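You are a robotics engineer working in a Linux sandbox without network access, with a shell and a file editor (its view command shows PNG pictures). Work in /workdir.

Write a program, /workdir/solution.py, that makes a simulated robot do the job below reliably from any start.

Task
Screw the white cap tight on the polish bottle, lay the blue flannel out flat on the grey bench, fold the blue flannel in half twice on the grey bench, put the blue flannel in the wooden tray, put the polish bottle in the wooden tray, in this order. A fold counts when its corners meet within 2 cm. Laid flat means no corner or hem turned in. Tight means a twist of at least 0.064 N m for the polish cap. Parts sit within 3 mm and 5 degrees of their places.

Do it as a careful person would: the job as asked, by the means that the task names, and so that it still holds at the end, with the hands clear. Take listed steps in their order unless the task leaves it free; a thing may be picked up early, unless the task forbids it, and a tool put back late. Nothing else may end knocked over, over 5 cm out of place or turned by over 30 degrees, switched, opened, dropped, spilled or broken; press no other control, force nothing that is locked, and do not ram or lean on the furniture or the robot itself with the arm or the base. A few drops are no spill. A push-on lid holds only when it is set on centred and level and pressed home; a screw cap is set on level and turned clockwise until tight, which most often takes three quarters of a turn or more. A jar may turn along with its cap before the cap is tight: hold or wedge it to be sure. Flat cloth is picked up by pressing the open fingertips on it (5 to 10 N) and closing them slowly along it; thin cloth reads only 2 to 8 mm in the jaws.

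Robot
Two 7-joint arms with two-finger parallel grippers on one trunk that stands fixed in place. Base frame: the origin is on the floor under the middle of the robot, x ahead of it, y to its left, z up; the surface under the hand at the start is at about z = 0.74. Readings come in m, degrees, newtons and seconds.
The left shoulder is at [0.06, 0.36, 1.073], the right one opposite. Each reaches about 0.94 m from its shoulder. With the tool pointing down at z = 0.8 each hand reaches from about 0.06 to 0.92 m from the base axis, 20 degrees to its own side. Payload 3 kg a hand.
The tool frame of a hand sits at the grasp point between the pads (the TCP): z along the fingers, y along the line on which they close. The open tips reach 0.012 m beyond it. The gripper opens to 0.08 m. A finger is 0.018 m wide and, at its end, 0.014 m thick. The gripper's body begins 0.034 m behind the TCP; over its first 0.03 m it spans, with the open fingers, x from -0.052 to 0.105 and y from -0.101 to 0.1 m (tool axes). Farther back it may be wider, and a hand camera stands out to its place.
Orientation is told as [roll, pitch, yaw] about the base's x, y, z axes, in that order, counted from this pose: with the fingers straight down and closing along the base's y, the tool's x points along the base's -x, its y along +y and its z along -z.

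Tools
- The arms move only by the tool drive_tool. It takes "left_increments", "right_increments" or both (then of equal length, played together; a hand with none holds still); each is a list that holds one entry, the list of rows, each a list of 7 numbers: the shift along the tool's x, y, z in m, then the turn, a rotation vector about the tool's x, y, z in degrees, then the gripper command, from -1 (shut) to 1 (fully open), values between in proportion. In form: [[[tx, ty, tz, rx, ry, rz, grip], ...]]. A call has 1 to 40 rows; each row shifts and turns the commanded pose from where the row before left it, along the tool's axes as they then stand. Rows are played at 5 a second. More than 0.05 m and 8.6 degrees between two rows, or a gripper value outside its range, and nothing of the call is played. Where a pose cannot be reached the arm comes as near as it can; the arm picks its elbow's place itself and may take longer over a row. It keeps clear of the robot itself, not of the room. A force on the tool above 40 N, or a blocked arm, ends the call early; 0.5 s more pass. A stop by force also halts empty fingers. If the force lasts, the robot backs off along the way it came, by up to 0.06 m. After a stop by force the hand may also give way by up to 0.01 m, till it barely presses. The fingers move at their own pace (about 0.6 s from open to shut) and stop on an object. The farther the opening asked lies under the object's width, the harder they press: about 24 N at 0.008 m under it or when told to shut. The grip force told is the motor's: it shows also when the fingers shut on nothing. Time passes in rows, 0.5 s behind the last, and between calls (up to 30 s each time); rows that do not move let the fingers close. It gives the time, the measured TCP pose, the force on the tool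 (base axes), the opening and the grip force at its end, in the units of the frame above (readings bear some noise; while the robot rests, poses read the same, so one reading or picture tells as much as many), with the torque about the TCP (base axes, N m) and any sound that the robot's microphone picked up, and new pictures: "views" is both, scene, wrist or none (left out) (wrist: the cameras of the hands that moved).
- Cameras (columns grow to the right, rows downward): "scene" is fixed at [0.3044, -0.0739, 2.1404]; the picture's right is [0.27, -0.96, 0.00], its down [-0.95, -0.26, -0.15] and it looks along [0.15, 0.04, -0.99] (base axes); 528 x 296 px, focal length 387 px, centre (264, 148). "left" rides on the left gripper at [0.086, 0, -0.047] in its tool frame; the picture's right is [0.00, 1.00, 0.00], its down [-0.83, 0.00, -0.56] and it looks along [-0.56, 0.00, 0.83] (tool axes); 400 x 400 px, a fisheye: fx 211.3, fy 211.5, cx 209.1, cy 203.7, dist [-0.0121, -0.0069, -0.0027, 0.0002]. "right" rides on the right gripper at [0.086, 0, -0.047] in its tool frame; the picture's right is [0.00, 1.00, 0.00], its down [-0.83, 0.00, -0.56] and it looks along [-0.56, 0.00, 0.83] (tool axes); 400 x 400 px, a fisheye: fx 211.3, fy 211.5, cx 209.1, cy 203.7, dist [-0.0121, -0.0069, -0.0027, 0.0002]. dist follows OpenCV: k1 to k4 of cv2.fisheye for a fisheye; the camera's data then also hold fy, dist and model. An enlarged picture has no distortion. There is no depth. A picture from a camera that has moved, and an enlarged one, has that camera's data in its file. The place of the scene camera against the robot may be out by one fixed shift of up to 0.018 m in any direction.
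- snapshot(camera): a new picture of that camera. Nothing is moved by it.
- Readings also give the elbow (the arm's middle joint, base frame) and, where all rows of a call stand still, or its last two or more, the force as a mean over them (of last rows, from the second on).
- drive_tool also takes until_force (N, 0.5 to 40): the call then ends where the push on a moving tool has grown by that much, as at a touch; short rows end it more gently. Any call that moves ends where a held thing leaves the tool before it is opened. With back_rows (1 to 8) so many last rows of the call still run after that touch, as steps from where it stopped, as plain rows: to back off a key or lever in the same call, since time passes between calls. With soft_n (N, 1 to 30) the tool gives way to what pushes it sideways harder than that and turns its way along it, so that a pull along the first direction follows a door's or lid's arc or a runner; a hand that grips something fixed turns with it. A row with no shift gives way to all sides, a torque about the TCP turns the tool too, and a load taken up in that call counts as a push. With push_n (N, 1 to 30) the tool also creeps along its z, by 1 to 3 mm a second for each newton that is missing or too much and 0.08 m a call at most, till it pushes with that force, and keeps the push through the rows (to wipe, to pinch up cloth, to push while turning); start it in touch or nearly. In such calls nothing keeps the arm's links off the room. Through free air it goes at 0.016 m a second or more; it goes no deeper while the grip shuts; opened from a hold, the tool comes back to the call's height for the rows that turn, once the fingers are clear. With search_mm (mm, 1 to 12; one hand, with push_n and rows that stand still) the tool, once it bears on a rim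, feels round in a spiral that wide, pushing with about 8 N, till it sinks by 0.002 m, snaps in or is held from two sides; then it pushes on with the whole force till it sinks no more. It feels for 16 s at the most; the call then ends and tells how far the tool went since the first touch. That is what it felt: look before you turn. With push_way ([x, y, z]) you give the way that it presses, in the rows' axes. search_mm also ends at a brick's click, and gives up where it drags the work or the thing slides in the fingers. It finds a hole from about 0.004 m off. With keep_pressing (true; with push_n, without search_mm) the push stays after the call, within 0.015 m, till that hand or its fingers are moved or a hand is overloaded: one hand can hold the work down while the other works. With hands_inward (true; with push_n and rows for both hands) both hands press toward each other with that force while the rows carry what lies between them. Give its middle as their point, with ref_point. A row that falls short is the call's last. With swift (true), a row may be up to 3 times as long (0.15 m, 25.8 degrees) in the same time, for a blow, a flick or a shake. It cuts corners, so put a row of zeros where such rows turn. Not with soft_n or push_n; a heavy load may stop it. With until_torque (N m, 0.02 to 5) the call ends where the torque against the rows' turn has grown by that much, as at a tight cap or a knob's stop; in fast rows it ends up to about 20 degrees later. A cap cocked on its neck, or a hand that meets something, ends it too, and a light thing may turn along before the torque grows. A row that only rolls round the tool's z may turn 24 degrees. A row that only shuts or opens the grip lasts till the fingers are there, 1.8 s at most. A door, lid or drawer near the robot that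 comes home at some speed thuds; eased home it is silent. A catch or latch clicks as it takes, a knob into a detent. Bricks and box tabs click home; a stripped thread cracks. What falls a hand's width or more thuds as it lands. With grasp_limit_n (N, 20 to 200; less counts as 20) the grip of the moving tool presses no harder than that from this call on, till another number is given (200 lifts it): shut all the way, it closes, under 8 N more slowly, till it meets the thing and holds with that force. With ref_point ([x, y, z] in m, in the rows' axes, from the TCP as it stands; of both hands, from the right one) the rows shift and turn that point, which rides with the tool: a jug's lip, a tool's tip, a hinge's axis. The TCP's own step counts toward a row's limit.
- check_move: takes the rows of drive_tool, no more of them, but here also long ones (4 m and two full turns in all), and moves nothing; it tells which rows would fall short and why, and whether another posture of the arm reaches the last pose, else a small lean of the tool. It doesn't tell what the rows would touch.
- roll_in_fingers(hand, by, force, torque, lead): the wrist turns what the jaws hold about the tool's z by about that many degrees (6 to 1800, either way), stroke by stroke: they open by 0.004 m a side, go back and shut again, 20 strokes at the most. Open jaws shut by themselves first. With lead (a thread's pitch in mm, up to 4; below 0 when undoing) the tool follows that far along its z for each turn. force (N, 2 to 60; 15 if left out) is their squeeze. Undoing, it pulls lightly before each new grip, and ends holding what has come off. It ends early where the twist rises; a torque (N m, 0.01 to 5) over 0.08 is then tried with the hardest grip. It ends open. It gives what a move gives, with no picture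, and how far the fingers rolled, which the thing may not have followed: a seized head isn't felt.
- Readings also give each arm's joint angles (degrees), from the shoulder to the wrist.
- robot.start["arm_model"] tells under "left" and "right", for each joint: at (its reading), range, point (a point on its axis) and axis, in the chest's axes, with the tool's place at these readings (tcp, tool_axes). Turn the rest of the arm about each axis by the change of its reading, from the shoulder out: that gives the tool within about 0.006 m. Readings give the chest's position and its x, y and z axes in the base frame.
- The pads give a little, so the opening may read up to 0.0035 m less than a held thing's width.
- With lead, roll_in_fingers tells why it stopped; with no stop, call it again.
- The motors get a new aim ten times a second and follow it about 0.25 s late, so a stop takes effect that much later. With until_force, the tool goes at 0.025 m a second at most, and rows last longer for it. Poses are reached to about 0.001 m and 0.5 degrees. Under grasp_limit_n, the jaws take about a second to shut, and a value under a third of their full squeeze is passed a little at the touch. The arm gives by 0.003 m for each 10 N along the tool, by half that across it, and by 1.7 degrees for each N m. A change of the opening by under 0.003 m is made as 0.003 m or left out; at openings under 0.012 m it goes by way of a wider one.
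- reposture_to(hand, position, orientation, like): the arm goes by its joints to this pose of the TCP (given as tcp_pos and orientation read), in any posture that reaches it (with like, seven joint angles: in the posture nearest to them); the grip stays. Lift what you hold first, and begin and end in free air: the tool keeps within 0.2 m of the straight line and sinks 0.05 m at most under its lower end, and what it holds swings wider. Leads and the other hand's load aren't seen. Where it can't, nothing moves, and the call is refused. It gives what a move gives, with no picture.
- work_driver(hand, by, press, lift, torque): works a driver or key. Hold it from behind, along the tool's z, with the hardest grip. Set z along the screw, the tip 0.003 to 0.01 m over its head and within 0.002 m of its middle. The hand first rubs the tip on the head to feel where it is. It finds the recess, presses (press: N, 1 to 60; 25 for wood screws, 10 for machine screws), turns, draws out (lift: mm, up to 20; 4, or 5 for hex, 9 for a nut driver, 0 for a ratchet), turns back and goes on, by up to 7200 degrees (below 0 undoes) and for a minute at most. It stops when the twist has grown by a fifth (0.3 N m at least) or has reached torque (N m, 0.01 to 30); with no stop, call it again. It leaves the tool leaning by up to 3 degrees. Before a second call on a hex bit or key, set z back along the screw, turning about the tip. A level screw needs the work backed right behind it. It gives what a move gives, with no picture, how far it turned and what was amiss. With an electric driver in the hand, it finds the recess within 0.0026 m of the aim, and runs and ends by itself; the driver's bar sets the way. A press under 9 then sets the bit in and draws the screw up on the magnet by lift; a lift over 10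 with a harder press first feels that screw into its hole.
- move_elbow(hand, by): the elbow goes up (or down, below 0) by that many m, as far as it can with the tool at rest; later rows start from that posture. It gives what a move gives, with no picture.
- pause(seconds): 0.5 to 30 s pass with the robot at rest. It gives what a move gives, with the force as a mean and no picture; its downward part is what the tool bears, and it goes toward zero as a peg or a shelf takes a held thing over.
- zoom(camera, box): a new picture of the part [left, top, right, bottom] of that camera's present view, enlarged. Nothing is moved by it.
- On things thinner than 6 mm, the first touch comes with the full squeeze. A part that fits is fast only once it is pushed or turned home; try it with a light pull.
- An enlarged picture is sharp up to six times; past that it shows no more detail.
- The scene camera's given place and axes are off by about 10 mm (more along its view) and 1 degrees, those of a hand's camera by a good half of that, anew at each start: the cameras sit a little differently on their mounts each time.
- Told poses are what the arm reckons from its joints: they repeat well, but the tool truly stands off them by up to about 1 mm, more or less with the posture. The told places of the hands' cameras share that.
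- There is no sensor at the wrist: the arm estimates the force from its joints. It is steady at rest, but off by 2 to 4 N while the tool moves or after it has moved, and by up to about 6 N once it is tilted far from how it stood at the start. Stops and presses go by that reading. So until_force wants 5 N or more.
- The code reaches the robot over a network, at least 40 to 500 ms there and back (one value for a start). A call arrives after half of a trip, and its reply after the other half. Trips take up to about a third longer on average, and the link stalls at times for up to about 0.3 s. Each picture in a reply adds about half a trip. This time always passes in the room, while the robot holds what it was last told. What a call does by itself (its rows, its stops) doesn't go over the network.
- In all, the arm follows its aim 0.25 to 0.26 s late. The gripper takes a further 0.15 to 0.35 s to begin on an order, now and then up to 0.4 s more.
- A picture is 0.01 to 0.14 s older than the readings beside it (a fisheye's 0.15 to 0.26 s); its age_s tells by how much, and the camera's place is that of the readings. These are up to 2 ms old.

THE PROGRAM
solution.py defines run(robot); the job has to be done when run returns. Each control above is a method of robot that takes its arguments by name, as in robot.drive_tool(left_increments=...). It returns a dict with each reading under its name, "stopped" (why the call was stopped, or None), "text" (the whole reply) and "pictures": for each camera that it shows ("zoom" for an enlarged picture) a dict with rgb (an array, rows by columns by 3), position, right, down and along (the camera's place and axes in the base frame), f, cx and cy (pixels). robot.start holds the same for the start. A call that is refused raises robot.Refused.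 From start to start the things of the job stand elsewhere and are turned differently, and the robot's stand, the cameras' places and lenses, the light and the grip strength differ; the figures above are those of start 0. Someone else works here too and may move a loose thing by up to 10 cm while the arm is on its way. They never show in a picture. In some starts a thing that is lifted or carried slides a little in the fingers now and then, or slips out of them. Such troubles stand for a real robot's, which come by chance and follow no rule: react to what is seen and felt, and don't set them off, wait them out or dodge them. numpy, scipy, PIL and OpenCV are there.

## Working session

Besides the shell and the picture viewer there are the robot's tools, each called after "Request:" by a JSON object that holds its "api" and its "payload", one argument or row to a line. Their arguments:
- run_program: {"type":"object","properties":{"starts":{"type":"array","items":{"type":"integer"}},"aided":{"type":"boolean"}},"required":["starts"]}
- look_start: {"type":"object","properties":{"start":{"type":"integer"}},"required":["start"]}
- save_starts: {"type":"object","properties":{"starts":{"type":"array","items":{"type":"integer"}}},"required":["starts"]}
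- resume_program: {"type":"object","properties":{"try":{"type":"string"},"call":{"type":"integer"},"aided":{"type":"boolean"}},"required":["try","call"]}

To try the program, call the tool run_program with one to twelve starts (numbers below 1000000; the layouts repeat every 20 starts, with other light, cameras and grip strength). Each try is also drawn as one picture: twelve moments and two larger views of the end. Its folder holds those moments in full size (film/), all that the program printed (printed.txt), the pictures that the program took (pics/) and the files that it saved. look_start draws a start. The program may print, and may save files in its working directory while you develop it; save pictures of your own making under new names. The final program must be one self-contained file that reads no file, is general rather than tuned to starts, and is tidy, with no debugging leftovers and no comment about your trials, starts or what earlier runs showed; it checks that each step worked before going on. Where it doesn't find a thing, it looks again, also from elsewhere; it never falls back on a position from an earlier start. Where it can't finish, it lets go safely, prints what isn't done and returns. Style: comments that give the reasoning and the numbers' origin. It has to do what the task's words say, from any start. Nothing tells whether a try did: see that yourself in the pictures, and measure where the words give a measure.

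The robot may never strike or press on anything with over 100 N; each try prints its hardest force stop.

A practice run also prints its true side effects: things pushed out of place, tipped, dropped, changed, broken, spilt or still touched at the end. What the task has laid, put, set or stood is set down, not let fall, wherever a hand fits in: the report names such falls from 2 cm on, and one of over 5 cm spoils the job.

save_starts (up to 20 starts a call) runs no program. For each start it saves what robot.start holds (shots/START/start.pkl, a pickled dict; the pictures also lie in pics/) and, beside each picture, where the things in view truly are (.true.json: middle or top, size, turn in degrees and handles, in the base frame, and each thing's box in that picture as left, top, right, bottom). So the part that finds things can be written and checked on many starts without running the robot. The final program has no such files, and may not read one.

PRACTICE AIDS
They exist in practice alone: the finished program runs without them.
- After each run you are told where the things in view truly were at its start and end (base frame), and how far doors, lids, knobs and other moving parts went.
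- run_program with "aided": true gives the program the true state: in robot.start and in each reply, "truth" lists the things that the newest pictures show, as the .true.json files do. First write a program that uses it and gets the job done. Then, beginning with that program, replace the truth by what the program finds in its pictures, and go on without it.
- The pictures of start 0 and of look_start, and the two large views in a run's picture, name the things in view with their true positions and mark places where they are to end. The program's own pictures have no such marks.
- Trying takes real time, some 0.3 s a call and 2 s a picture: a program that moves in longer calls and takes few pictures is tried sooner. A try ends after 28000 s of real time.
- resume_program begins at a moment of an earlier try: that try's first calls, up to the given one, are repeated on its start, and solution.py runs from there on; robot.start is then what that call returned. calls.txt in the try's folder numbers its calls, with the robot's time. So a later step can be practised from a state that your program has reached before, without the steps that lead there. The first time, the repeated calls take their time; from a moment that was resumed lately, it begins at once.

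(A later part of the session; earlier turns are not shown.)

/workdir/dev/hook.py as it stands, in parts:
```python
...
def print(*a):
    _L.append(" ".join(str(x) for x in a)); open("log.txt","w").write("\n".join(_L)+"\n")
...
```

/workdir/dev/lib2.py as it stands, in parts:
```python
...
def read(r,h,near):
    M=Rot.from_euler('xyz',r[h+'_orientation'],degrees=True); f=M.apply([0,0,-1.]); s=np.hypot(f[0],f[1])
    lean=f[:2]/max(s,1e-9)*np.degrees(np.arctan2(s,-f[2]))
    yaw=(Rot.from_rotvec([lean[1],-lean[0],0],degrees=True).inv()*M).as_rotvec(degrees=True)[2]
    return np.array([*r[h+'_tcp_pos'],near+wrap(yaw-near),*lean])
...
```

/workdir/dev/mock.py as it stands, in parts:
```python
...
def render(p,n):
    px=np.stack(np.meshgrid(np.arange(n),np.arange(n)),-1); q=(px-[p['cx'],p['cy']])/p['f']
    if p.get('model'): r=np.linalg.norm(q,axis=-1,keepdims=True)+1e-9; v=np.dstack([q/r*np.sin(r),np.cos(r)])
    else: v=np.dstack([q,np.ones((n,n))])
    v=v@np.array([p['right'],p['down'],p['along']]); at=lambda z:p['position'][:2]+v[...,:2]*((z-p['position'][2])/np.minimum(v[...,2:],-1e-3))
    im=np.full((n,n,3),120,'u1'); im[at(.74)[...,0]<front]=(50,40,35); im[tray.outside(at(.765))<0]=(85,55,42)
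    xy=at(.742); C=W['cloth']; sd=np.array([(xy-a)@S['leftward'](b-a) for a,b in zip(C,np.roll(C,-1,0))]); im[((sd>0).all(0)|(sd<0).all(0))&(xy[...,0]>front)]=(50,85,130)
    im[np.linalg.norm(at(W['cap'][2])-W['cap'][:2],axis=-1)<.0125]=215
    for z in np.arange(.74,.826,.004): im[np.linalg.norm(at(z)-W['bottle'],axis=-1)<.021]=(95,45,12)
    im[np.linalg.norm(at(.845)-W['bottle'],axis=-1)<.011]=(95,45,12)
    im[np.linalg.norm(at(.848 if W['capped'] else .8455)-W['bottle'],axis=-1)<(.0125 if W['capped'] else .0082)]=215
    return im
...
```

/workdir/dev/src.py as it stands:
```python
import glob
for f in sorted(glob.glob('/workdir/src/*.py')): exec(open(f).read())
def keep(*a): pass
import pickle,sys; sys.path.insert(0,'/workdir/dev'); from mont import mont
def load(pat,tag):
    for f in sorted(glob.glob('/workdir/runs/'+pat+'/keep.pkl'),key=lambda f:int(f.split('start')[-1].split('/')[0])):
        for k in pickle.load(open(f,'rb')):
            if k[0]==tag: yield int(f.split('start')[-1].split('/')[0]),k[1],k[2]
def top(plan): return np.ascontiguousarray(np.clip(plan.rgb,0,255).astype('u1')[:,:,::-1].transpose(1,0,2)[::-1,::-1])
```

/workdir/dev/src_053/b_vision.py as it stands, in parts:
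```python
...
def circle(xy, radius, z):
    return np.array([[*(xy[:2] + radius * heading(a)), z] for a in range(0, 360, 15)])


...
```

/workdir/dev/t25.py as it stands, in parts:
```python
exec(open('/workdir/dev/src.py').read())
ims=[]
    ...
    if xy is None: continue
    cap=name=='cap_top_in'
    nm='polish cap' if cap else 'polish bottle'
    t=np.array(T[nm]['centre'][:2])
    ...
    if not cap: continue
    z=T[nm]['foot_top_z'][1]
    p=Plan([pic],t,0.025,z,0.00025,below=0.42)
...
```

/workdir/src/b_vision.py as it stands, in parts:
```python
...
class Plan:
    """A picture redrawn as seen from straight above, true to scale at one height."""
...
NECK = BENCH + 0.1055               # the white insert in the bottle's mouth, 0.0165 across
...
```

View /workdir/dev/m.png

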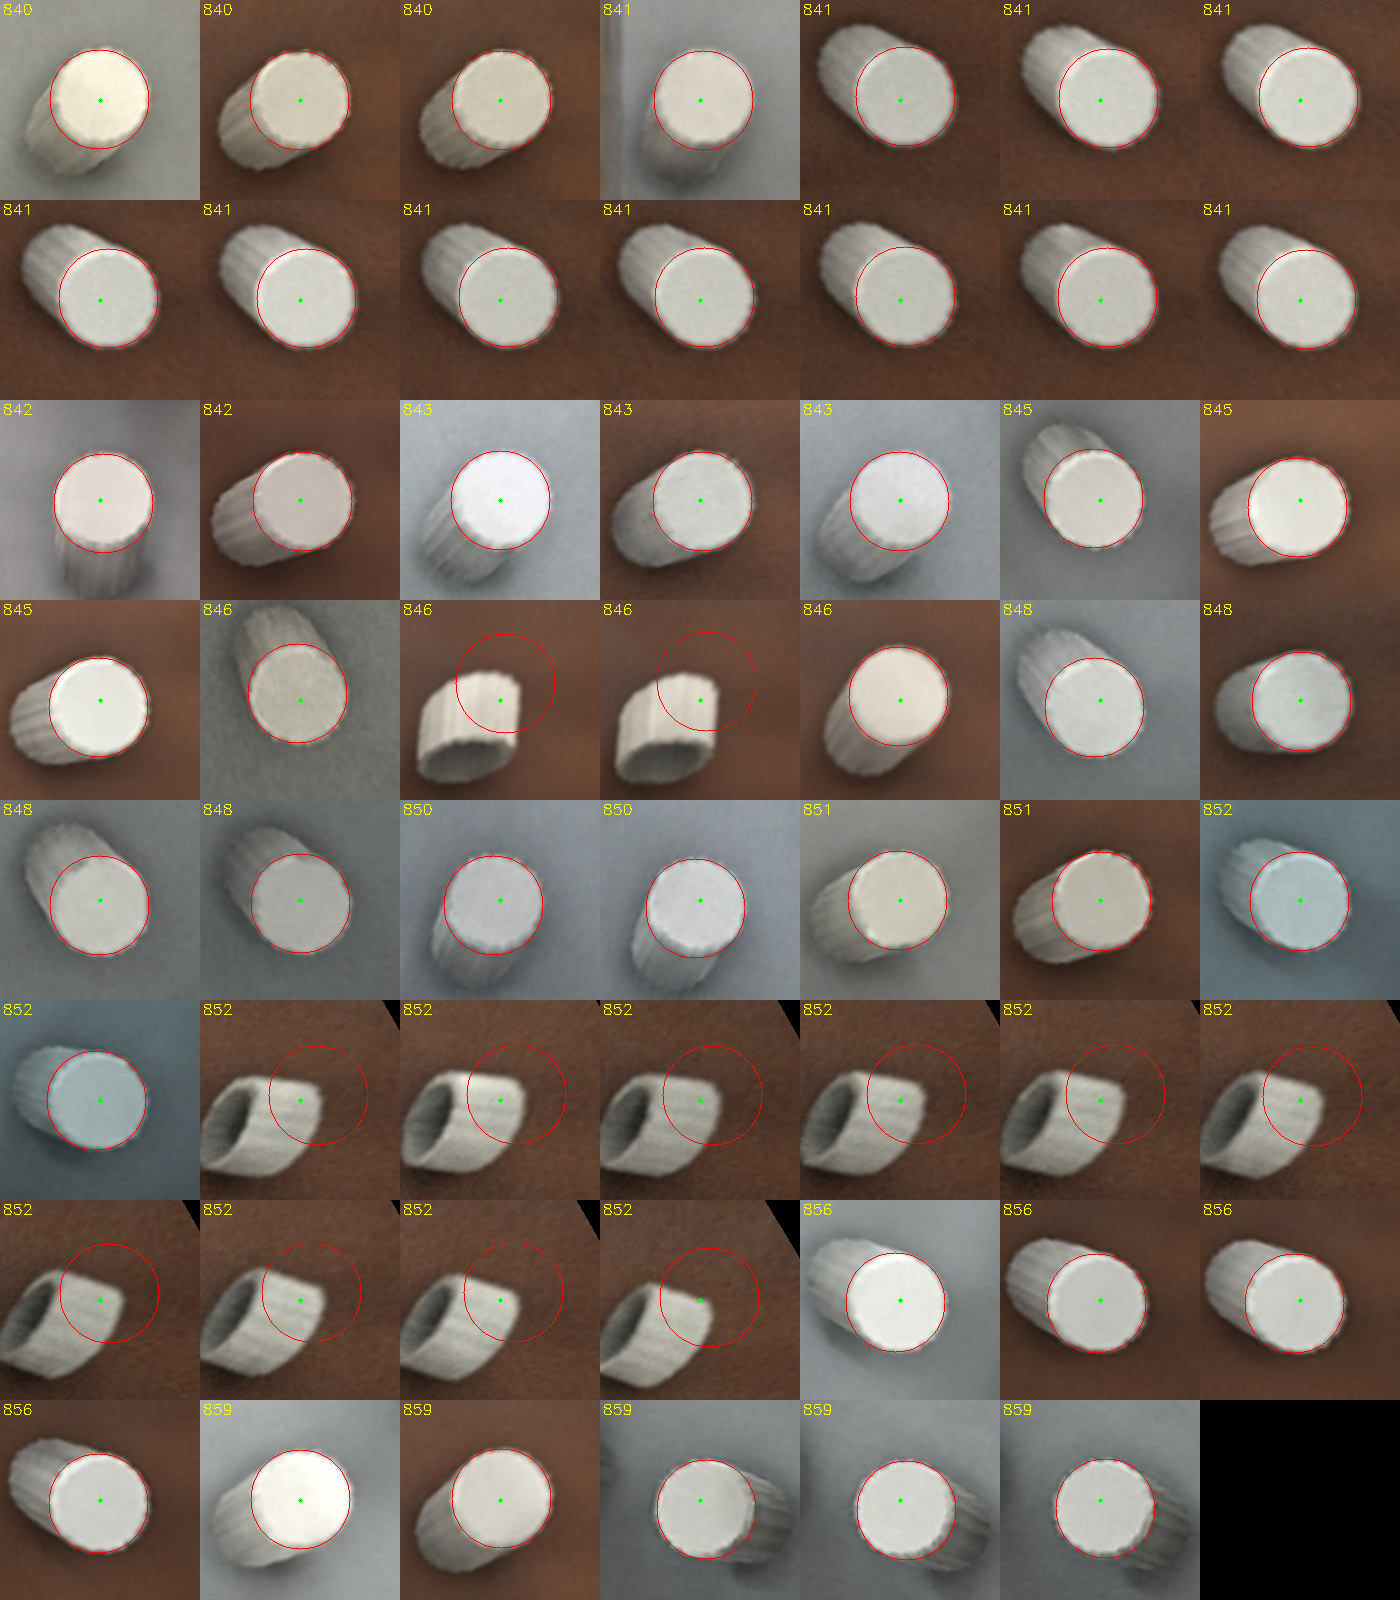

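```bash
cd /workdir; cat > dev/t26.py <<'E'
exec(open('/workdir/dev/src.py').read())
ims=[];n={}
for s,th,T in load('061_*','home'):
    pic,white,q,xy,name=th
    if xy is None or name=='cap_top_in': continue
    n[s]=n.get(s,0)+1
    if n[s]>2: continue
    nm='polish bottle'
    t=np.array(T[nm]['centre'][:2])
    p=Plan([pic],t,0.025,NECK,0.00025,below=0.6)
    im=np.ascontiguousarray(np.clip(p.rgb,0,255).astype('u1')[:,:,::-1])
    c=((xy-p.origin)/p.grain).astype(int)
    cv2.circle(im,tuple(c.tolist()),int((0.0082)/p.grain),(0,0,255),1)
    cv2.circle(im,(100,100),2,(0,255,0),-1)
    cv2.putText(im,str(s),(2,14),0,0.5,(0,255,255),1)
    ims.append((s,im)); print(s,T[nm]['foot_top_z'],np.round(pic['position'],4),np.round(q,3))
ims=[i for _,i in ims]
while len(ims)%6: ims.append(0*ims[0])
cv2.imwrite('dev/m.png',np.vstack([np.hstack(ims[i:i+6]) for i in range(0,len(ims),6)]))
E
python3 dev/t26.py
```

```text
840 [0.74, 0.844] [ 0.3346 -0.2403  0.9452] [ 0.397 -0.171  0.891 47.384  0.     0.   ]
840 [0.74, 0.844] [ 0.3326 -0.2406  0.9449] [ 0.397 -0.173  0.891 47.277  0.     0.   ]
841 [0.74, 0.844] [0.4431 0.2249 0.9302] [4.12000e-01 1.43000e-01 8.91000e-01 2.49968e+02 0.00000e+00 0.00000e+00]
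841 [0.74, 0.844] [0.4388 0.2267 0.9292] [4.08000e-01 1.45000e-01 8.91000e-01 2.50395e+02 0.00000e+00 0.00000e+00]
842 [0.74, 0.844] [ 0.4767 -0.0911  0.9331] [ 5.1300e-01 -1.5000e-02  8.9100e-01  6.5347e+01  0.0000e+00  0.0000e+00]
842 [0.74, 0.844] [ 0.4821 -0.0945  0.9335] [ 5.1800e-01 -1.8000e-02  8.9100e-01  6.5347e+01  0.0000e+00  0.0000e+00]
843 [0.74, 0.844] [0.4479 0.2135 0.9314] [ 0.44   0.3    0.891 96.097  0.     0.   ]
845 [0.74, 0.844] [0.3995 0.1543 0.9351] [ 0.401  0.238  0.891 85.25   0.     0.   ]
846 [0.74, 0.844] [ 0.3256 -0.2916  0.9373] [ 0.387 -0.237  0.891 43.66   0.     0.   ]
848 [0.74, 0.844] [0.4233 0.3112 0.9346] [4.02000e-01 2.33000e-01 8.91000e-01 2.55028e+02 0.00000e+00 0.00000e+00]
850 [0.74, 0.844] [ 0.2707 -0.0372  0.9429] [3.1900e-01 3.3000e-02 8.9100e-01 5.3394e+01 0.0000e+00 0.0000e+00]
852 [0.74, 0.844] [ 0.473  -0.0306  0.9304] [5.0100e-01 5.0000e-02 8.9100e-01 6.9925e+01 0.0000e+00 0.0000e+00]
852 [0.74, 0.844] [ 0.4734 -0.0306  0.9308] [5.0300e-01 4.9000e-02 8.9100e-01 6.9973e+01 0.0000e+00 0.0000e+00]
856 [0.74, 0.844] [0.5346 0.1041 0.9362] [4.88000e-01 2.90000e-02 8.91000e-01 2.37279e+02 0.00000e+00 0.00000e+00]
856 [0.74, 0.844] [0.5331 0.1013 0.9368] [4.8600e-01 2.5000e-02 8.9100e-01 2.3712e+02 0.0000e+00 0.0000e+00]
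859 [0.74, 0.844] [ 0.5049 -0.1628  0.9377] [ 4.4000e-01 -2.1500e-01  8.9100e-01  2.1592e+02  0.0000e+00  0.0000e+00]
```

View /workdir/dev/m.png

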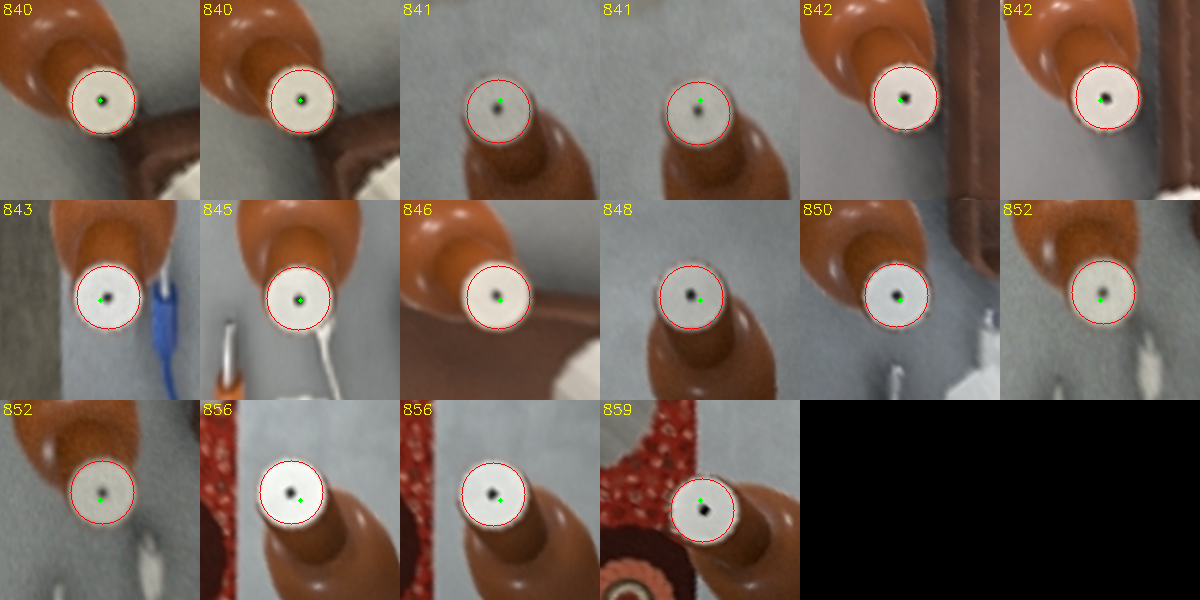

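```bash
cd /workdir; grep -A1 "set_cap:1433\|grip_cap:1363\|take_cap:1410" runs/061_start841/log.txt | cut -c1-100 | grep -v "^--" | sed -n 18,50p; grep -n "" runs/061_start841/printed.txt | tail -5 | cut -c1-300; python3 - <<'E'
exec(open('/workdir/dev/src.py').read())
for s,th,T in load('061_start841','home'):
    pic,white,q,xy,name=th
    print(name,np.round(pic['position'],4),np.round(pic['along'],4),np.round(pic['tool'][:,2],4),pic.get('age_s'),np.round(q[:4],4),xy, T['polish bottle']['centre'],T['polish cap']['centre'])
E
```

```text
94 take_cap:1410 t262+1.7(3) r[0.574, 0.021, 0.89][0, 0, 37] w24.0 F[0, -1, -1]  
95 set_cap:1422 t264+2.4(5) r[0.575, 0.021, 0.891][0, 0, -171] w24.5 F[-2, -1, 1]  
99 set_cap:1433 t272+1.7(3) r[0.41, 0.147, 0.858][0, 0, -110] w24.3 F[0, -1, 1] stopped in row 5 (ri
T set cap [0.411, 0.148, 0.853] 1 bot [0.41, 0.143, 0.792] 0 rel 101.0
101 set_cap:1433 t275+1.7(3) r[0.411, 0.145, 0.858][0, 0, -110] w24.3 F[-1, 0, 1] stopped in row 5 (
T set cap [0.411, 0.146, 0.853] 0 bot [0.41, 0.143, 0.792] 0 rel 101.0
103 set_cap:1433 t278+1.6(3) r[0.408, 0.146, 0.858][0, 0, -110] w24.3 F[-2, -1, 2] stopped in row 5 
T set cap [0.408, 0.147, 0.852] 0 bot [0.41, 0.143, 0.792] 0 rel 101.0
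105 set_cap:1433 t281+1.7(3) r[0.41, 0.144, 0.858][0, 0, -110] w24.3 F[-3, 2, 3] stopped in row 5 (r
T set cap [0.411, 0.145, 0.853] 0 bot [0.41, 0.143, 0.792] 0 rel 101.0
107 set_cap:1433 t284+1.6(3) r[0.41, 0.148, 0.859][0, 0, -110] w24.3 F[-2, 0, 2] stopped in row 5 (r
T set cap [0.41, 0.149, 0.852] 1 bot [0.41, 0.143, 0.792] 0 rel 101.0
109 set_cap:1433 t287+1.6(3) r[0.41, 0.147, 0.858][0, 0, -110] w24.3 F[-2, -2, 2] stopped in row 5 (
T set cap [0.411, 0.148, 0.852] 1 bot [0.41, 0.143, 0.792] 0 rel 101.0
111 set_cap:1433 t290+1.7(3) r[0.409, 0.145, 0.858][0, 0, -110] w24.3 F[-1, 1, 3] stopped in row 5 (
T set cap [0.409, 0.146, 0.852] 0 bot [0.41, 0.143, 0.792] 0 rel 101.0
117 set_cap:1433 t298+1.7(3) r[0.41, 0.147, 0.858][0, 0, -110] w24.3 F[-1, 0, 4] stopped in row 5 (r
T set cap [0.411, 0.148, 0.852] 1 bot [0.41, 0.143, 0.792] 0 rel 101.0
119 set_cap:1433 t301+1.6(3) r[0.412, 0.146, 0.858][0, 0, -110] w24.3 F[1, 0, 3] stopped in row 5 (r
T set cap [0.412, 0.147, 0.852] 1 bot [0.41, 0.143, 0.792] 0 rel 101.0
121 set_cap:1433 t304+1.6(3) r[0.408, 0.147, 0.858][0, 0, -110] w24.3 F[-2, 0, 2] stopped in row 5 (
T set cap [0.408, 0.148, 0.852] 1 bot [0.41, 0.143, 0.792] 0 rel 101.0
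123 set_cap:1433 t307+1.7(3) r[0.41, 0.144, 0.858][0, 0, -109] w24.3 F[-1, 1, 3] stopped in row 5 (r
T set cap [0.411, 0.145, 0.852] 1 bot [0.41, 0.143, 0.792] 0 rel 101.0
125 set_cap:1433 t310+1.6(3) r[0.41, 0.148, 0.858][0, 0, -110] w24.3 F[-1, 0, 2] stopped in row 5 (r
T set cap [0.41, 0.149, 0.852] 0 bot [0.41, 0.143, 0.792] 0 rel 101.0
127 set_cap:1433 t313+1.8(4) r[0.411, 0.148, 0.858][0, 0, -110] w24.3 F[-1, 0, 1] stopped in row 6 (
T set cap [0.411, 0.149, 0.852] 1 bot [0.41, 0.143, 0.792] 0 rel 101.0
129 set_cap:1433 t316+1.5(3) r[0.408, 0.146, 0.859][0, 0, -110] w24.3 F[0, -1, 1] stopped in row 4 (
T set cap [0.408, 0.147, 0.853] 1 bot [0.41, 0.143, 0.792] 0 rel 101.0
135 set_cap:1433 t324+1.9(3) r[0.409, 0.147, 0.858][0, 0, -110] w24.3 F[-3, -1, 1] stopped in row 6 
T set cap [0.41, 0.148, 0.852] 1 bot [0.41, 0.143, 0.792] 0 rel 101.0
137 set_cap:1433 t328+1.8(3) r[0.412, 0.145, 0.858][0, 0, -110] w24.3 F[-1, -2, 2] stopped in row 5 
cap_top_in [ 0.2898 -0.0991  0.8436] [ 0.237  -0.5042 -0.8304] [-0.0078  0.004  -1.    ] 0.201 [  0.3245  -0.1673   0.802  -63.3628] [ 0.3238098  -0.16597317] [0.41, 0.143, 0.792] [0.323, -0.166, 0.748]
cap_top_in [ 0.5139 -0.045   0.8463] [ 0.4558  0.3168 -0.8318] [-0.0058 -0.004  -1.    ] 0.229 [5.84300e-01 1.00000e-03 8.07000e-01 3.45523e+01] [0.58337119 0.00121722] [0.41, 0.143, 0.792] [0.582, 0.002, 0.753]
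cap_top_in [ 0.5068 -0.0269  0.8469] [ 0.4516  0.3288 -0.8294] [ 0.0017 -0.0053 -1.    ] 0.24 [5.76200e-01 2.13000e-02 8.07000e-01 3.64495e+01] [0.57510259 0.0206265 ] [0.41, 0.143, 0.792] [0.573, 0.021, 0.753]
bottle_in [0.4431 0.2249 0.9302] [-0.1829 -0.5309 -0.8276] [ 0.0027 -0.0028 -1.    ] 0.246 [4.124000e-01 1.426000e-01 8.905000e-01 2.499677e+02] [0.40960942 0.14585368] [0.41, 0.143, 0.792] [0.413, 0.144, 0.885]
bottle_in [0.4388 0.2267 0.9292] [-0.1865 -0.5307 -0.8268] [-6.0e-04 -1.6e-03 -1.0e+00] 0.249 [4.082000e-01 1.447000e-01 8.905000e-01 2.503952e+02] [0.40974302 0.14648983] [0.41, 0.143, 0.792] [0.408, 0.146, 0.884]
bottle_in [0.4395 0.2273 0.9299] [-0.1851 -0.5316 -0.8265] [-0.0012 -0.0033 -1.    ] 0.235 [4.084000e-01 1.453000e-01 8.905000e-01 2.504174e+02] [0.40962217 0.14655043] [0.41, 0.143, 0.792] [0.409, 0.146, 0.885]
cap_top_in [ 0.5055 -0.0254  0.8467] [ 0.4517  0.3334 -0.8275] [ 0.0045 -0.0032 -1.    ] 0.223 [5.73700e-01 2.33000e-02 8.07000e-01 3.67261e+01] [0.57317258 0.02245375] [0.41, 0.143, 0.792] [0.571, 0.023, 0.753]
bottle_in [0.4445 0.2246 0.9294] [-0.1957 -0.5292 -0.8256] [-0.0067 -0.0031 -1.    ] 0.227 [4.125000e-01 1.430000e-01 8.905000e-01 2.499733e+02] [0.40974441 0.14669369] [0.41, 0.143, 0.792] [0.414, 0.146, 0.885]
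bottle_in [0.4395 0.2274 0.93  ] [-0.1865 -0.5275 -0.8289] [-0.0011  0.0022 -1.    ] 0.256 [4.084000e-01 1.455000e-01 8.905000e-01 2.504293e+02] [0.40986019 0.14703563] [0.41, 0.143, 0.792] [0.409, 0.148, 0.885]
bottle_in [0.4388 0.2278 0.9295] [-0.1796 -0.5318 -0.8276] [ 0.0049 -0.0017 -1.    ] 0.25 [4.085000e-01 1.459000e-01 8.905000e-01 2.504372e+02] [0.40958015 0.14655937] [0.41, 0.143, 0.792] [0.409, 0.149, 0.885]
cap_top_in [ 0.5092 -0.0248  0.8468] [ 0.4481  0.3306 -0.8306] [-7.0e-04 -4.9e-03 -1.0e+00] 0.254 [5.78200e-01 2.38000e-02 8.07000e-01 3.65226e+01] [0.57711742 0.02360979] [0.41, 0.144, 0.792] [0.575, 0.024, 0.753]
bottle_in [0.4428 0.2256 0.9299] [-0.1877 -0.5294 -0.8274] [-3.9e-03 -5.0e-04 -1.0e+00] 0.254 [4.126000e-01 1.436000e-01 8.905000e-01 2.500029e+02] [0.40983911 0.14680008] [0.41, 0.144, 0.792] [0.412, 0.145, 0.885]
bottle_in [0.4389 0.2276 0.9298] [-0.1847 -0.5299 -0.8278] [ 0.  0. -1.] 0.239 [4.085000e-01 1.456000e-01 8.905000e-01 2.504276e+02] [0.40996574 0.14693919] [0.41, 0.144, 0.792] [0.408, 0.147, 0.885]
bottle_in [0.4396 0.2276 0.9296] [-0.1892 -0.5285 -0.8276] [-5.5e-03  1.0e-04 -1.0e+00] 0.253 [4.08600e-01 1.45800e-01 8.90500e-01 2.50424e+02] [0.40985544 0.14705081] [0.41, 0.144, 0.792] [0.409, 0.147, 0.885]
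cap_top_in [ 0.5057 -0.0255  0.8469] [ 0.4439  0.3324 -0.8321] [-0.0056 -0.0042 -1.    ] 0.251 [5.74200e-01 2.33000e-02 8.07000e-01 3.66994e+01] [0.57358411 0.02262897] [0.41, 0.144, 0.792] [0.572, 0.023, 0.753]
bottle_in [0.4442 0.225  0.9302] [-0.1885 -0.5267 -0.829 ] [-0.0027  0.0028 -1.    ] 0.233 [4.126000e-01 1.435000e-01 8.905000e-01 2.499966e+02] [0.41018982 0.14662404] [0.41, 0.144, 0.792] [0.413, 0.145, 0.884]
bottle_in [0.4398 0.2269 0.9311] [-0.1825 -0.5274 -0.8297] [ 0.0045  0.0021 -1.    ] 0.228 [4.088000e-01 1.455000e-01 8.905000e-01 2.503914e+02] [0.41001122 0.14716645] [0.41, 0.144, 0.792] [0.409, 0.147, 0.885]
bottle_in [0.4399 0.2273 0.93  ] [-0.1836 -0.5275 -0.8294] [ 3.9e-03  5.0e-04 -1.0e+00] 0.245 [4.086000e-01 1.460000e-01 8.905000e-01 2.504327e+02] [0.41013339 0.14731487] [0.41, 0.144, 0.792] [0.409, 0.147, 0.884]
cap_top_in [ 0.5073 -0.0256  0.8459] [ 0.4452  0.3394 -0.8286] [-2.4e-03  3.0e-04 -1.0e+00] 0.251 [5.76200e-01 2.33000e-02 8.07000e-01 3.65929e+01] [0.57501647 0.02246573] [0.41, 0.144, 0.792] [0.573, 0.023, 0.753]
bottle_in [0.4445 0.2249 0.9299] [-0.1919 -0.5275 -0.8276] [-1.6e-03  6.0e-04 -1.0e+00] 0.252 [4.129000e-01 1.435000e-01 8.905000e-01 2.499728e+02] [0.40998358 0.14731953] [0.41, 0.144, 0.792] [0.413, 0.144, 0.884]
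bottle_in [0.4398 0.2286 0.9295] [-0.1888 -0.5301 -0.8266] [-6.0e-04 -1.6e-03 -1.0e+00] 0.239 [4.086000e-01 1.462000e-01 8.905000e-01 2.504441e+02] [0.40990929 0.14729231] [0.41, 0.144, 0.792] [0.409, 0.148, 0.884]
bottle_in [0.4396 0.2275 0.9302] [-0.1867 -0.5268 -0.8293] [ 6.0e-04  1.6e-03 -1.0e+00] 0.248 [4.08500e-01 1.46100e-01 8.90500e-01 2.50447e+02] [0.40980519 0.14743197] [0.41, 0.144, 0.792] [0.409, 0.147, 0.884]
cap_top_in [ 0.5068 -0.0254  0.8464] [ 0.4501  0.3353 -0.8277] [-0.001   0.0014 -1.    ] 0.251 [5.75700e-01 2.33000e-02 8.07000e-01 3.66194e+01] [0.57404766 0.02242678] [0.41, 0.144, 0.792] [0.573, 0.023, 0.753]
bottle_in [0.4435 0.2253 0.9305] [-0.1886 -0.5264 -0.8291] [ 6.0e-04  1.6e-03 -1.0e+00] 0.245 [4.125000e-01 1.437000e-01 8.905000e-01 2.500197e+02] [0.40981564 0.14699974] [0.41, 0.144, 0.792] [0.413, 0.145, 0.884]
bottle_in [0.4399 0.2276 0.9307] [-0.1871 -0.5225 -0.8317] [ 7.0e-04  7.2e-03 -1.0e+00] 0.231 [4.084000e-01 1.458000e-01 8.905000e-01 2.504399e+02] [0.40996109 0.14746918] [0.41, 0.144, 0.792] [0.409, 0.148, 0.884]
bottle_in [0.4387 0.2287 0.9305] [-0.1822 -0.5333 -0.8262] [ 5.0e-04 -3.9e-03 -1.0e+00] 0.239 [4.086000e-01 1.463000e-01 8.905000e-01 2.504524e+02] [0.40984622 0.14721219] [0.41, 0.144, 0.792] [0.409, 0.148, 0.885]
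cap_top_in [ 0.5052 -0.0256  0.8473] [ 0.4443  0.3349 -0.8309] [-0.0031 -0.0045 -1.    ] 0.227 [5.73200e-01 2.38000e-02 8.07000e-01 3.67887e+01] [0.57238126 0.0230579 ] [0.41, 0.144, 0.792] [0.571, 0.024, 0.753]
bottle_in [0.4441 0.2256 0.9298] [-0.1902 -0.5281 -0.8277] [-6.0e-04 -1.6e-03 -1.0e+00] 0.241 [4.126000e-01 1.438000e-01 8.905000e-01 2.500082e+02] [0.40969082 0.14697974] [0.41, 0.144, 0.792] [0.413, 0.146, 0.884]
bottle_in [0.4393 0.2281 0.93  ] [-0.1876 -0.5278 -0.8284] [-0.0033  0.0012 -1.    ] 0.255 [4.083000e-01 1.458000e-01 8.905000e-01 2.504485e+02] [0.41008057 0.14783336] [0.41, 0.144, 0.792] [0.409, 0.148, 0.884]
bottle_in [0.4398 0.2285 0.9295] [-0.1895 -0.5314 -0.8256] [-0.0028 -0.0027 -1.    ] 0.245 [4.087000e-01 1.467000e-01 8.905000e-01 2.504624e+02] [0.4100282  0.14762973] [0.41, 0.144, 0.792] [0.409, 0.149, 0.884]
cap_top_in [ 0.5083 -0.0255  0.8471] [ 0.4438  0.3328 -0.832 ] [-0.0077 -0.0013 -1.    ] 0.248 [5.78200e-01 2.33000e-02 8.07000e-01 3.64869e+01] [0.57676301 0.02246454] [0.41, 0.144, 0.792] [0.575, 0.023, 0.753]
bottle_in [0.4445 0.2262 0.93  ] [-0.188  -0.5298 -0.827 ] [ 0.0011 -0.0022 -1.    ] 0.24 [4.128000e-01 1.439000e-01 8.905000e-01 2.499999e+02] [0.40986627 0.14715045] [0.41, 0.144, 0.792] [0.413, 0.145, 0.885]
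bottle_in [0.4392 0.2278 0.9304] [-0.1819 -0.525  -0.8314] [ 0.0034  0.0044 -1.    ] 0.242 [4.085000e-01 1.460000e-01 8.905000e-01 2.504441e+02] [0.40997573 0.14774377] [0.41, 0.144, 0.792] [0.409, 0.147, 0.884]
bottle_in [0.4392 0.2283 0.93  ] [-0.1897 -0.5272 -0.8283] [-0.0049  0.0017 -1.    ] 0.25 [4.086000e-01 1.466000e-01 8.905000e-01 2.504658e+02] [0.40997723 0.14780318] [0.41, 0.144, 0.792] [0.408, 0.147, 0.885]
cap_top_in [ 0.503  -0.026   0.8457] [ 0.4522  0.3278 -0.8295] [ 0.0027 -0.0067 -1.    ] 0.236 [5.72700e-01 2.23000e-02 8.07000e-01 3.67079e+01] [0.57151983 0.02178642] [0.41, 0.144, 0.792] [0.57, 0.022, 0.753]
bottle_in [0.4439 0.2254 0.9301] [-0.1878 -0.5288 -0.8277] [-0.0033  0.0012 -1.    ] 0.228 [4.130000e-01 1.442000e-01 8.905000e-01 2.500028e+02] [0.4100543 0.1469608] [0.41, 0.144, 0.792] [0.413, 0.145, 0.884]
```

```bash
cd /workdir; cat dev/lay.py | head -20; python3 dev/lay.py | cut -c1-220
```

```text
import json,glob,numpy as np
def truth(s):
    T={}
    for f in sorted(glob.glob(f'/workdir/shots/{s}/pics/*.true.json')):
        t=json.load(open(f)); t=t if isinstance(t,list) else t['things']
        for x in t: T.setdefault(x['name'],x)
    return T
if __name__=='__main__':
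  for s in range(20):
    T=truth(s); b=T['grey bench']['top']; t=T['care tray']; a=np.radians(t['yaw']+90); u=np.array([np.cos(a),np.sin(a)]); w=np.array([-u[1],u[0]]); c=np.array(t['top'][:2])
    nr=c-.16*u-.1175*w; fr=c+.16*u-.1175*w
    g=lambda n:np.round(T[n]['centre'][:2],2).tolist() if n in T else None
    print('%2d front %.2f right %.2f | tray c %s yaw %+3.0f nr %s fr %s | room %.2f | cloth %s bottle %s cap %s'%(s,b[0]-.435,b[1]-.71,np.round(c,2).tolist(),t['yaw']+90,np.round(nr,2).tolist(),np.round(fr,2).tolist(),min(nr[1],fr[1])-(b[1]-.71),g('blue flannel'),g('polish bottle'),g('polish cap')))
 0 front 0.31 right -0.59 | tray c [0.64, -0.01] yaw -12 nr [0.46, -0.1] fr [0.77, -0.16] | room 0.43 | cloth [0.52, -0.34] bottle [0.39, -0.17] cap [0.39, -0.02]
 1 front 0.31 right -0.59 | tray c [0.62, 0.02] yaw  +2 nr [0.46, -0.1] fr [0.78, -0.09] | room 0.49 | cloth [0.58, -0.37] bottle [0.41, 0.14] cap [0.32, -0.17]
 2 front 0.36 right -0.54 | tray c [0.75, 0.08] yaw  -1 nr [0.59, -0.03] fr [0.91, -0.04] | room 0.50 | cloth [0.63, -0.33] bottle [0.52, -0.02] cap [0.5, 0.06]
 3 front 0.41 right -0.49 | tray c [0.71, 0.1] yaw  +3 nr [0.56, -0.02] fr [0.88, -0.0] | room 0.47 | cloth [0.63, -0.26] bottle [0.44, 0.3] cap [0.46, -0.03]
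 4 front 0.31 right -0.59 | tray c [0.62, -0.02] yaw  +3 nr [0.46, -0.14] fr [0.78, -0.13] | room 0.45 | cloth [0.53, -0.34] bottle [0.37, -0.09] cap [0.37, -0.02]
 5 front 0.26 right -0.44 | tray c [0.63, 0.15] yaw  +0 nr [0.47, 0.04] fr [0.79, 0.04] | room 0.48 | cloth [0.51, -0.22] bottle [0.4, 0.24] cap [0.41, 0.01]
 6 front 0.26 right -0.64 | tray c [0.51, -0.06] yaw  +6 nr [0.36, -0.2] fr [0.68, -0.16] | room 0.45 | cloth [0.45, -0.41] bottle [0.39, -0.25] cap [0.3, 0.14]
 7 front 0.31 right -0.59 | tray c [0.72, 0.01] yaw +11 nr [0.58, -0.13] fr [0.9, -0.07] | room 0.46 | cloth [0.6, -0.4] bottle [0.48, -0.01] cap [0.36, 0.11]
 8 front 0.26 right -0.34 | tray c [0.62, 0.26] yaw  +2 nr [0.46, 0.14] fr [0.78, 0.15] | room 0.48 | cloth [0.47, -0.08] bottle [0.4, 0.23] cap [0.44, 0.05]
 9 front 0.36 right -0.54 | tray c [0.72, 0.03] yaw  -2 nr [0.56, -0.08] fr [0.88, -0.09] | room 0.45 | cloth [0.57, -0.32] bottle [0.49, 0.13] cap [0.48, 0.04]
10 front 0.26 right -0.64 | tray c [0.54, -0.04] yaw  -3 nr [0.38, -0.15] fr [0.7, -0.17] | room 0.48 | cloth [0.53, -0.47] bottle [0.32, 0.03] cap [0.32, -0.07]
11 front 0.41 right -0.49 | tray c [0.77, 0.11] yaw +11 nr [0.63, -0.04] fr [0.95, 0.02] | room 0.45 | cloth [0.63, -0.28] bottle [0.55, -0.06] cap [0.5, 0.18]
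12 front 0.41 right -0.59 | tray c [0.75, 0.01] yaw  +5 nr [0.6, -0.12] fr [0.92, -0.09] | room 0.47 | cloth [0.68, -0.38] bottle [0.5, 0.05] cap [0.53, -0.1]
13 front 0.41 right -0.49 | tray c [0.72, 0.08] yaw  +5 nr [0.57, -0.05] fr [0.89, -0.02] | room 0.44 | cloth [0.61, -0.26] bottle [0.46, 0.25] cap [0.44, -0.03]
14 front 0.26 right -0.54 | tray c [0.56, 0.05] yaw  +8 nr [0.42, -0.09] fr [0.73, -0.04] | room 0.45 | cloth [0.54, -0.29] bottle [0.34, -0.01] cap [0.35, 0.17]
15 front 0.26 right -0.44 | tray c [0.61, 0.14] yaw  -7 nr [0.44, 0.04] fr [0.75, -0.0] | room 0.44 | cloth [0.48, -0.21] bottle [0.3, -0.01] cap [0.37, 0.25]
16 front 0.41 right -0.69 | tray c [0.7, -0.09] yaw  -2 nr [0.54, -0.2] fr [0.86, -0.22] | room 0.48 | cloth [0.71, -0.46] bottle [0.49, 0.03] cap [0.46, -0.16]
17 front 0.26 right -0.64 | tray c [0.63, -0.03] yaw  -1 nr [0.47, -0.14] fr [0.79, -0.15] | room 0.50 | cloth [0.5, -0.39] bottle [0.34, 0.04] cap [0.37, -0.28]
18 front 0.36 right -0.54 | tray c [0.73, 0.03] yaw  -1 nr [0.57, -0.08] fr [0.89, -0.09] | room 0.46 | cloth [0.66, -0.28] bottle [0.49, 0.03] cap [0.47, 0.16]
19 front 0.36 right -0.59 | tray c [0.62, -0.02] yaw  -1 nr [0.46, -0.13] fr [0.78, -0.14] | room 0.45 | cloth [0.68, -0.34] bottle [0.44, -0.21] cap [0.43, 0.15]
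```

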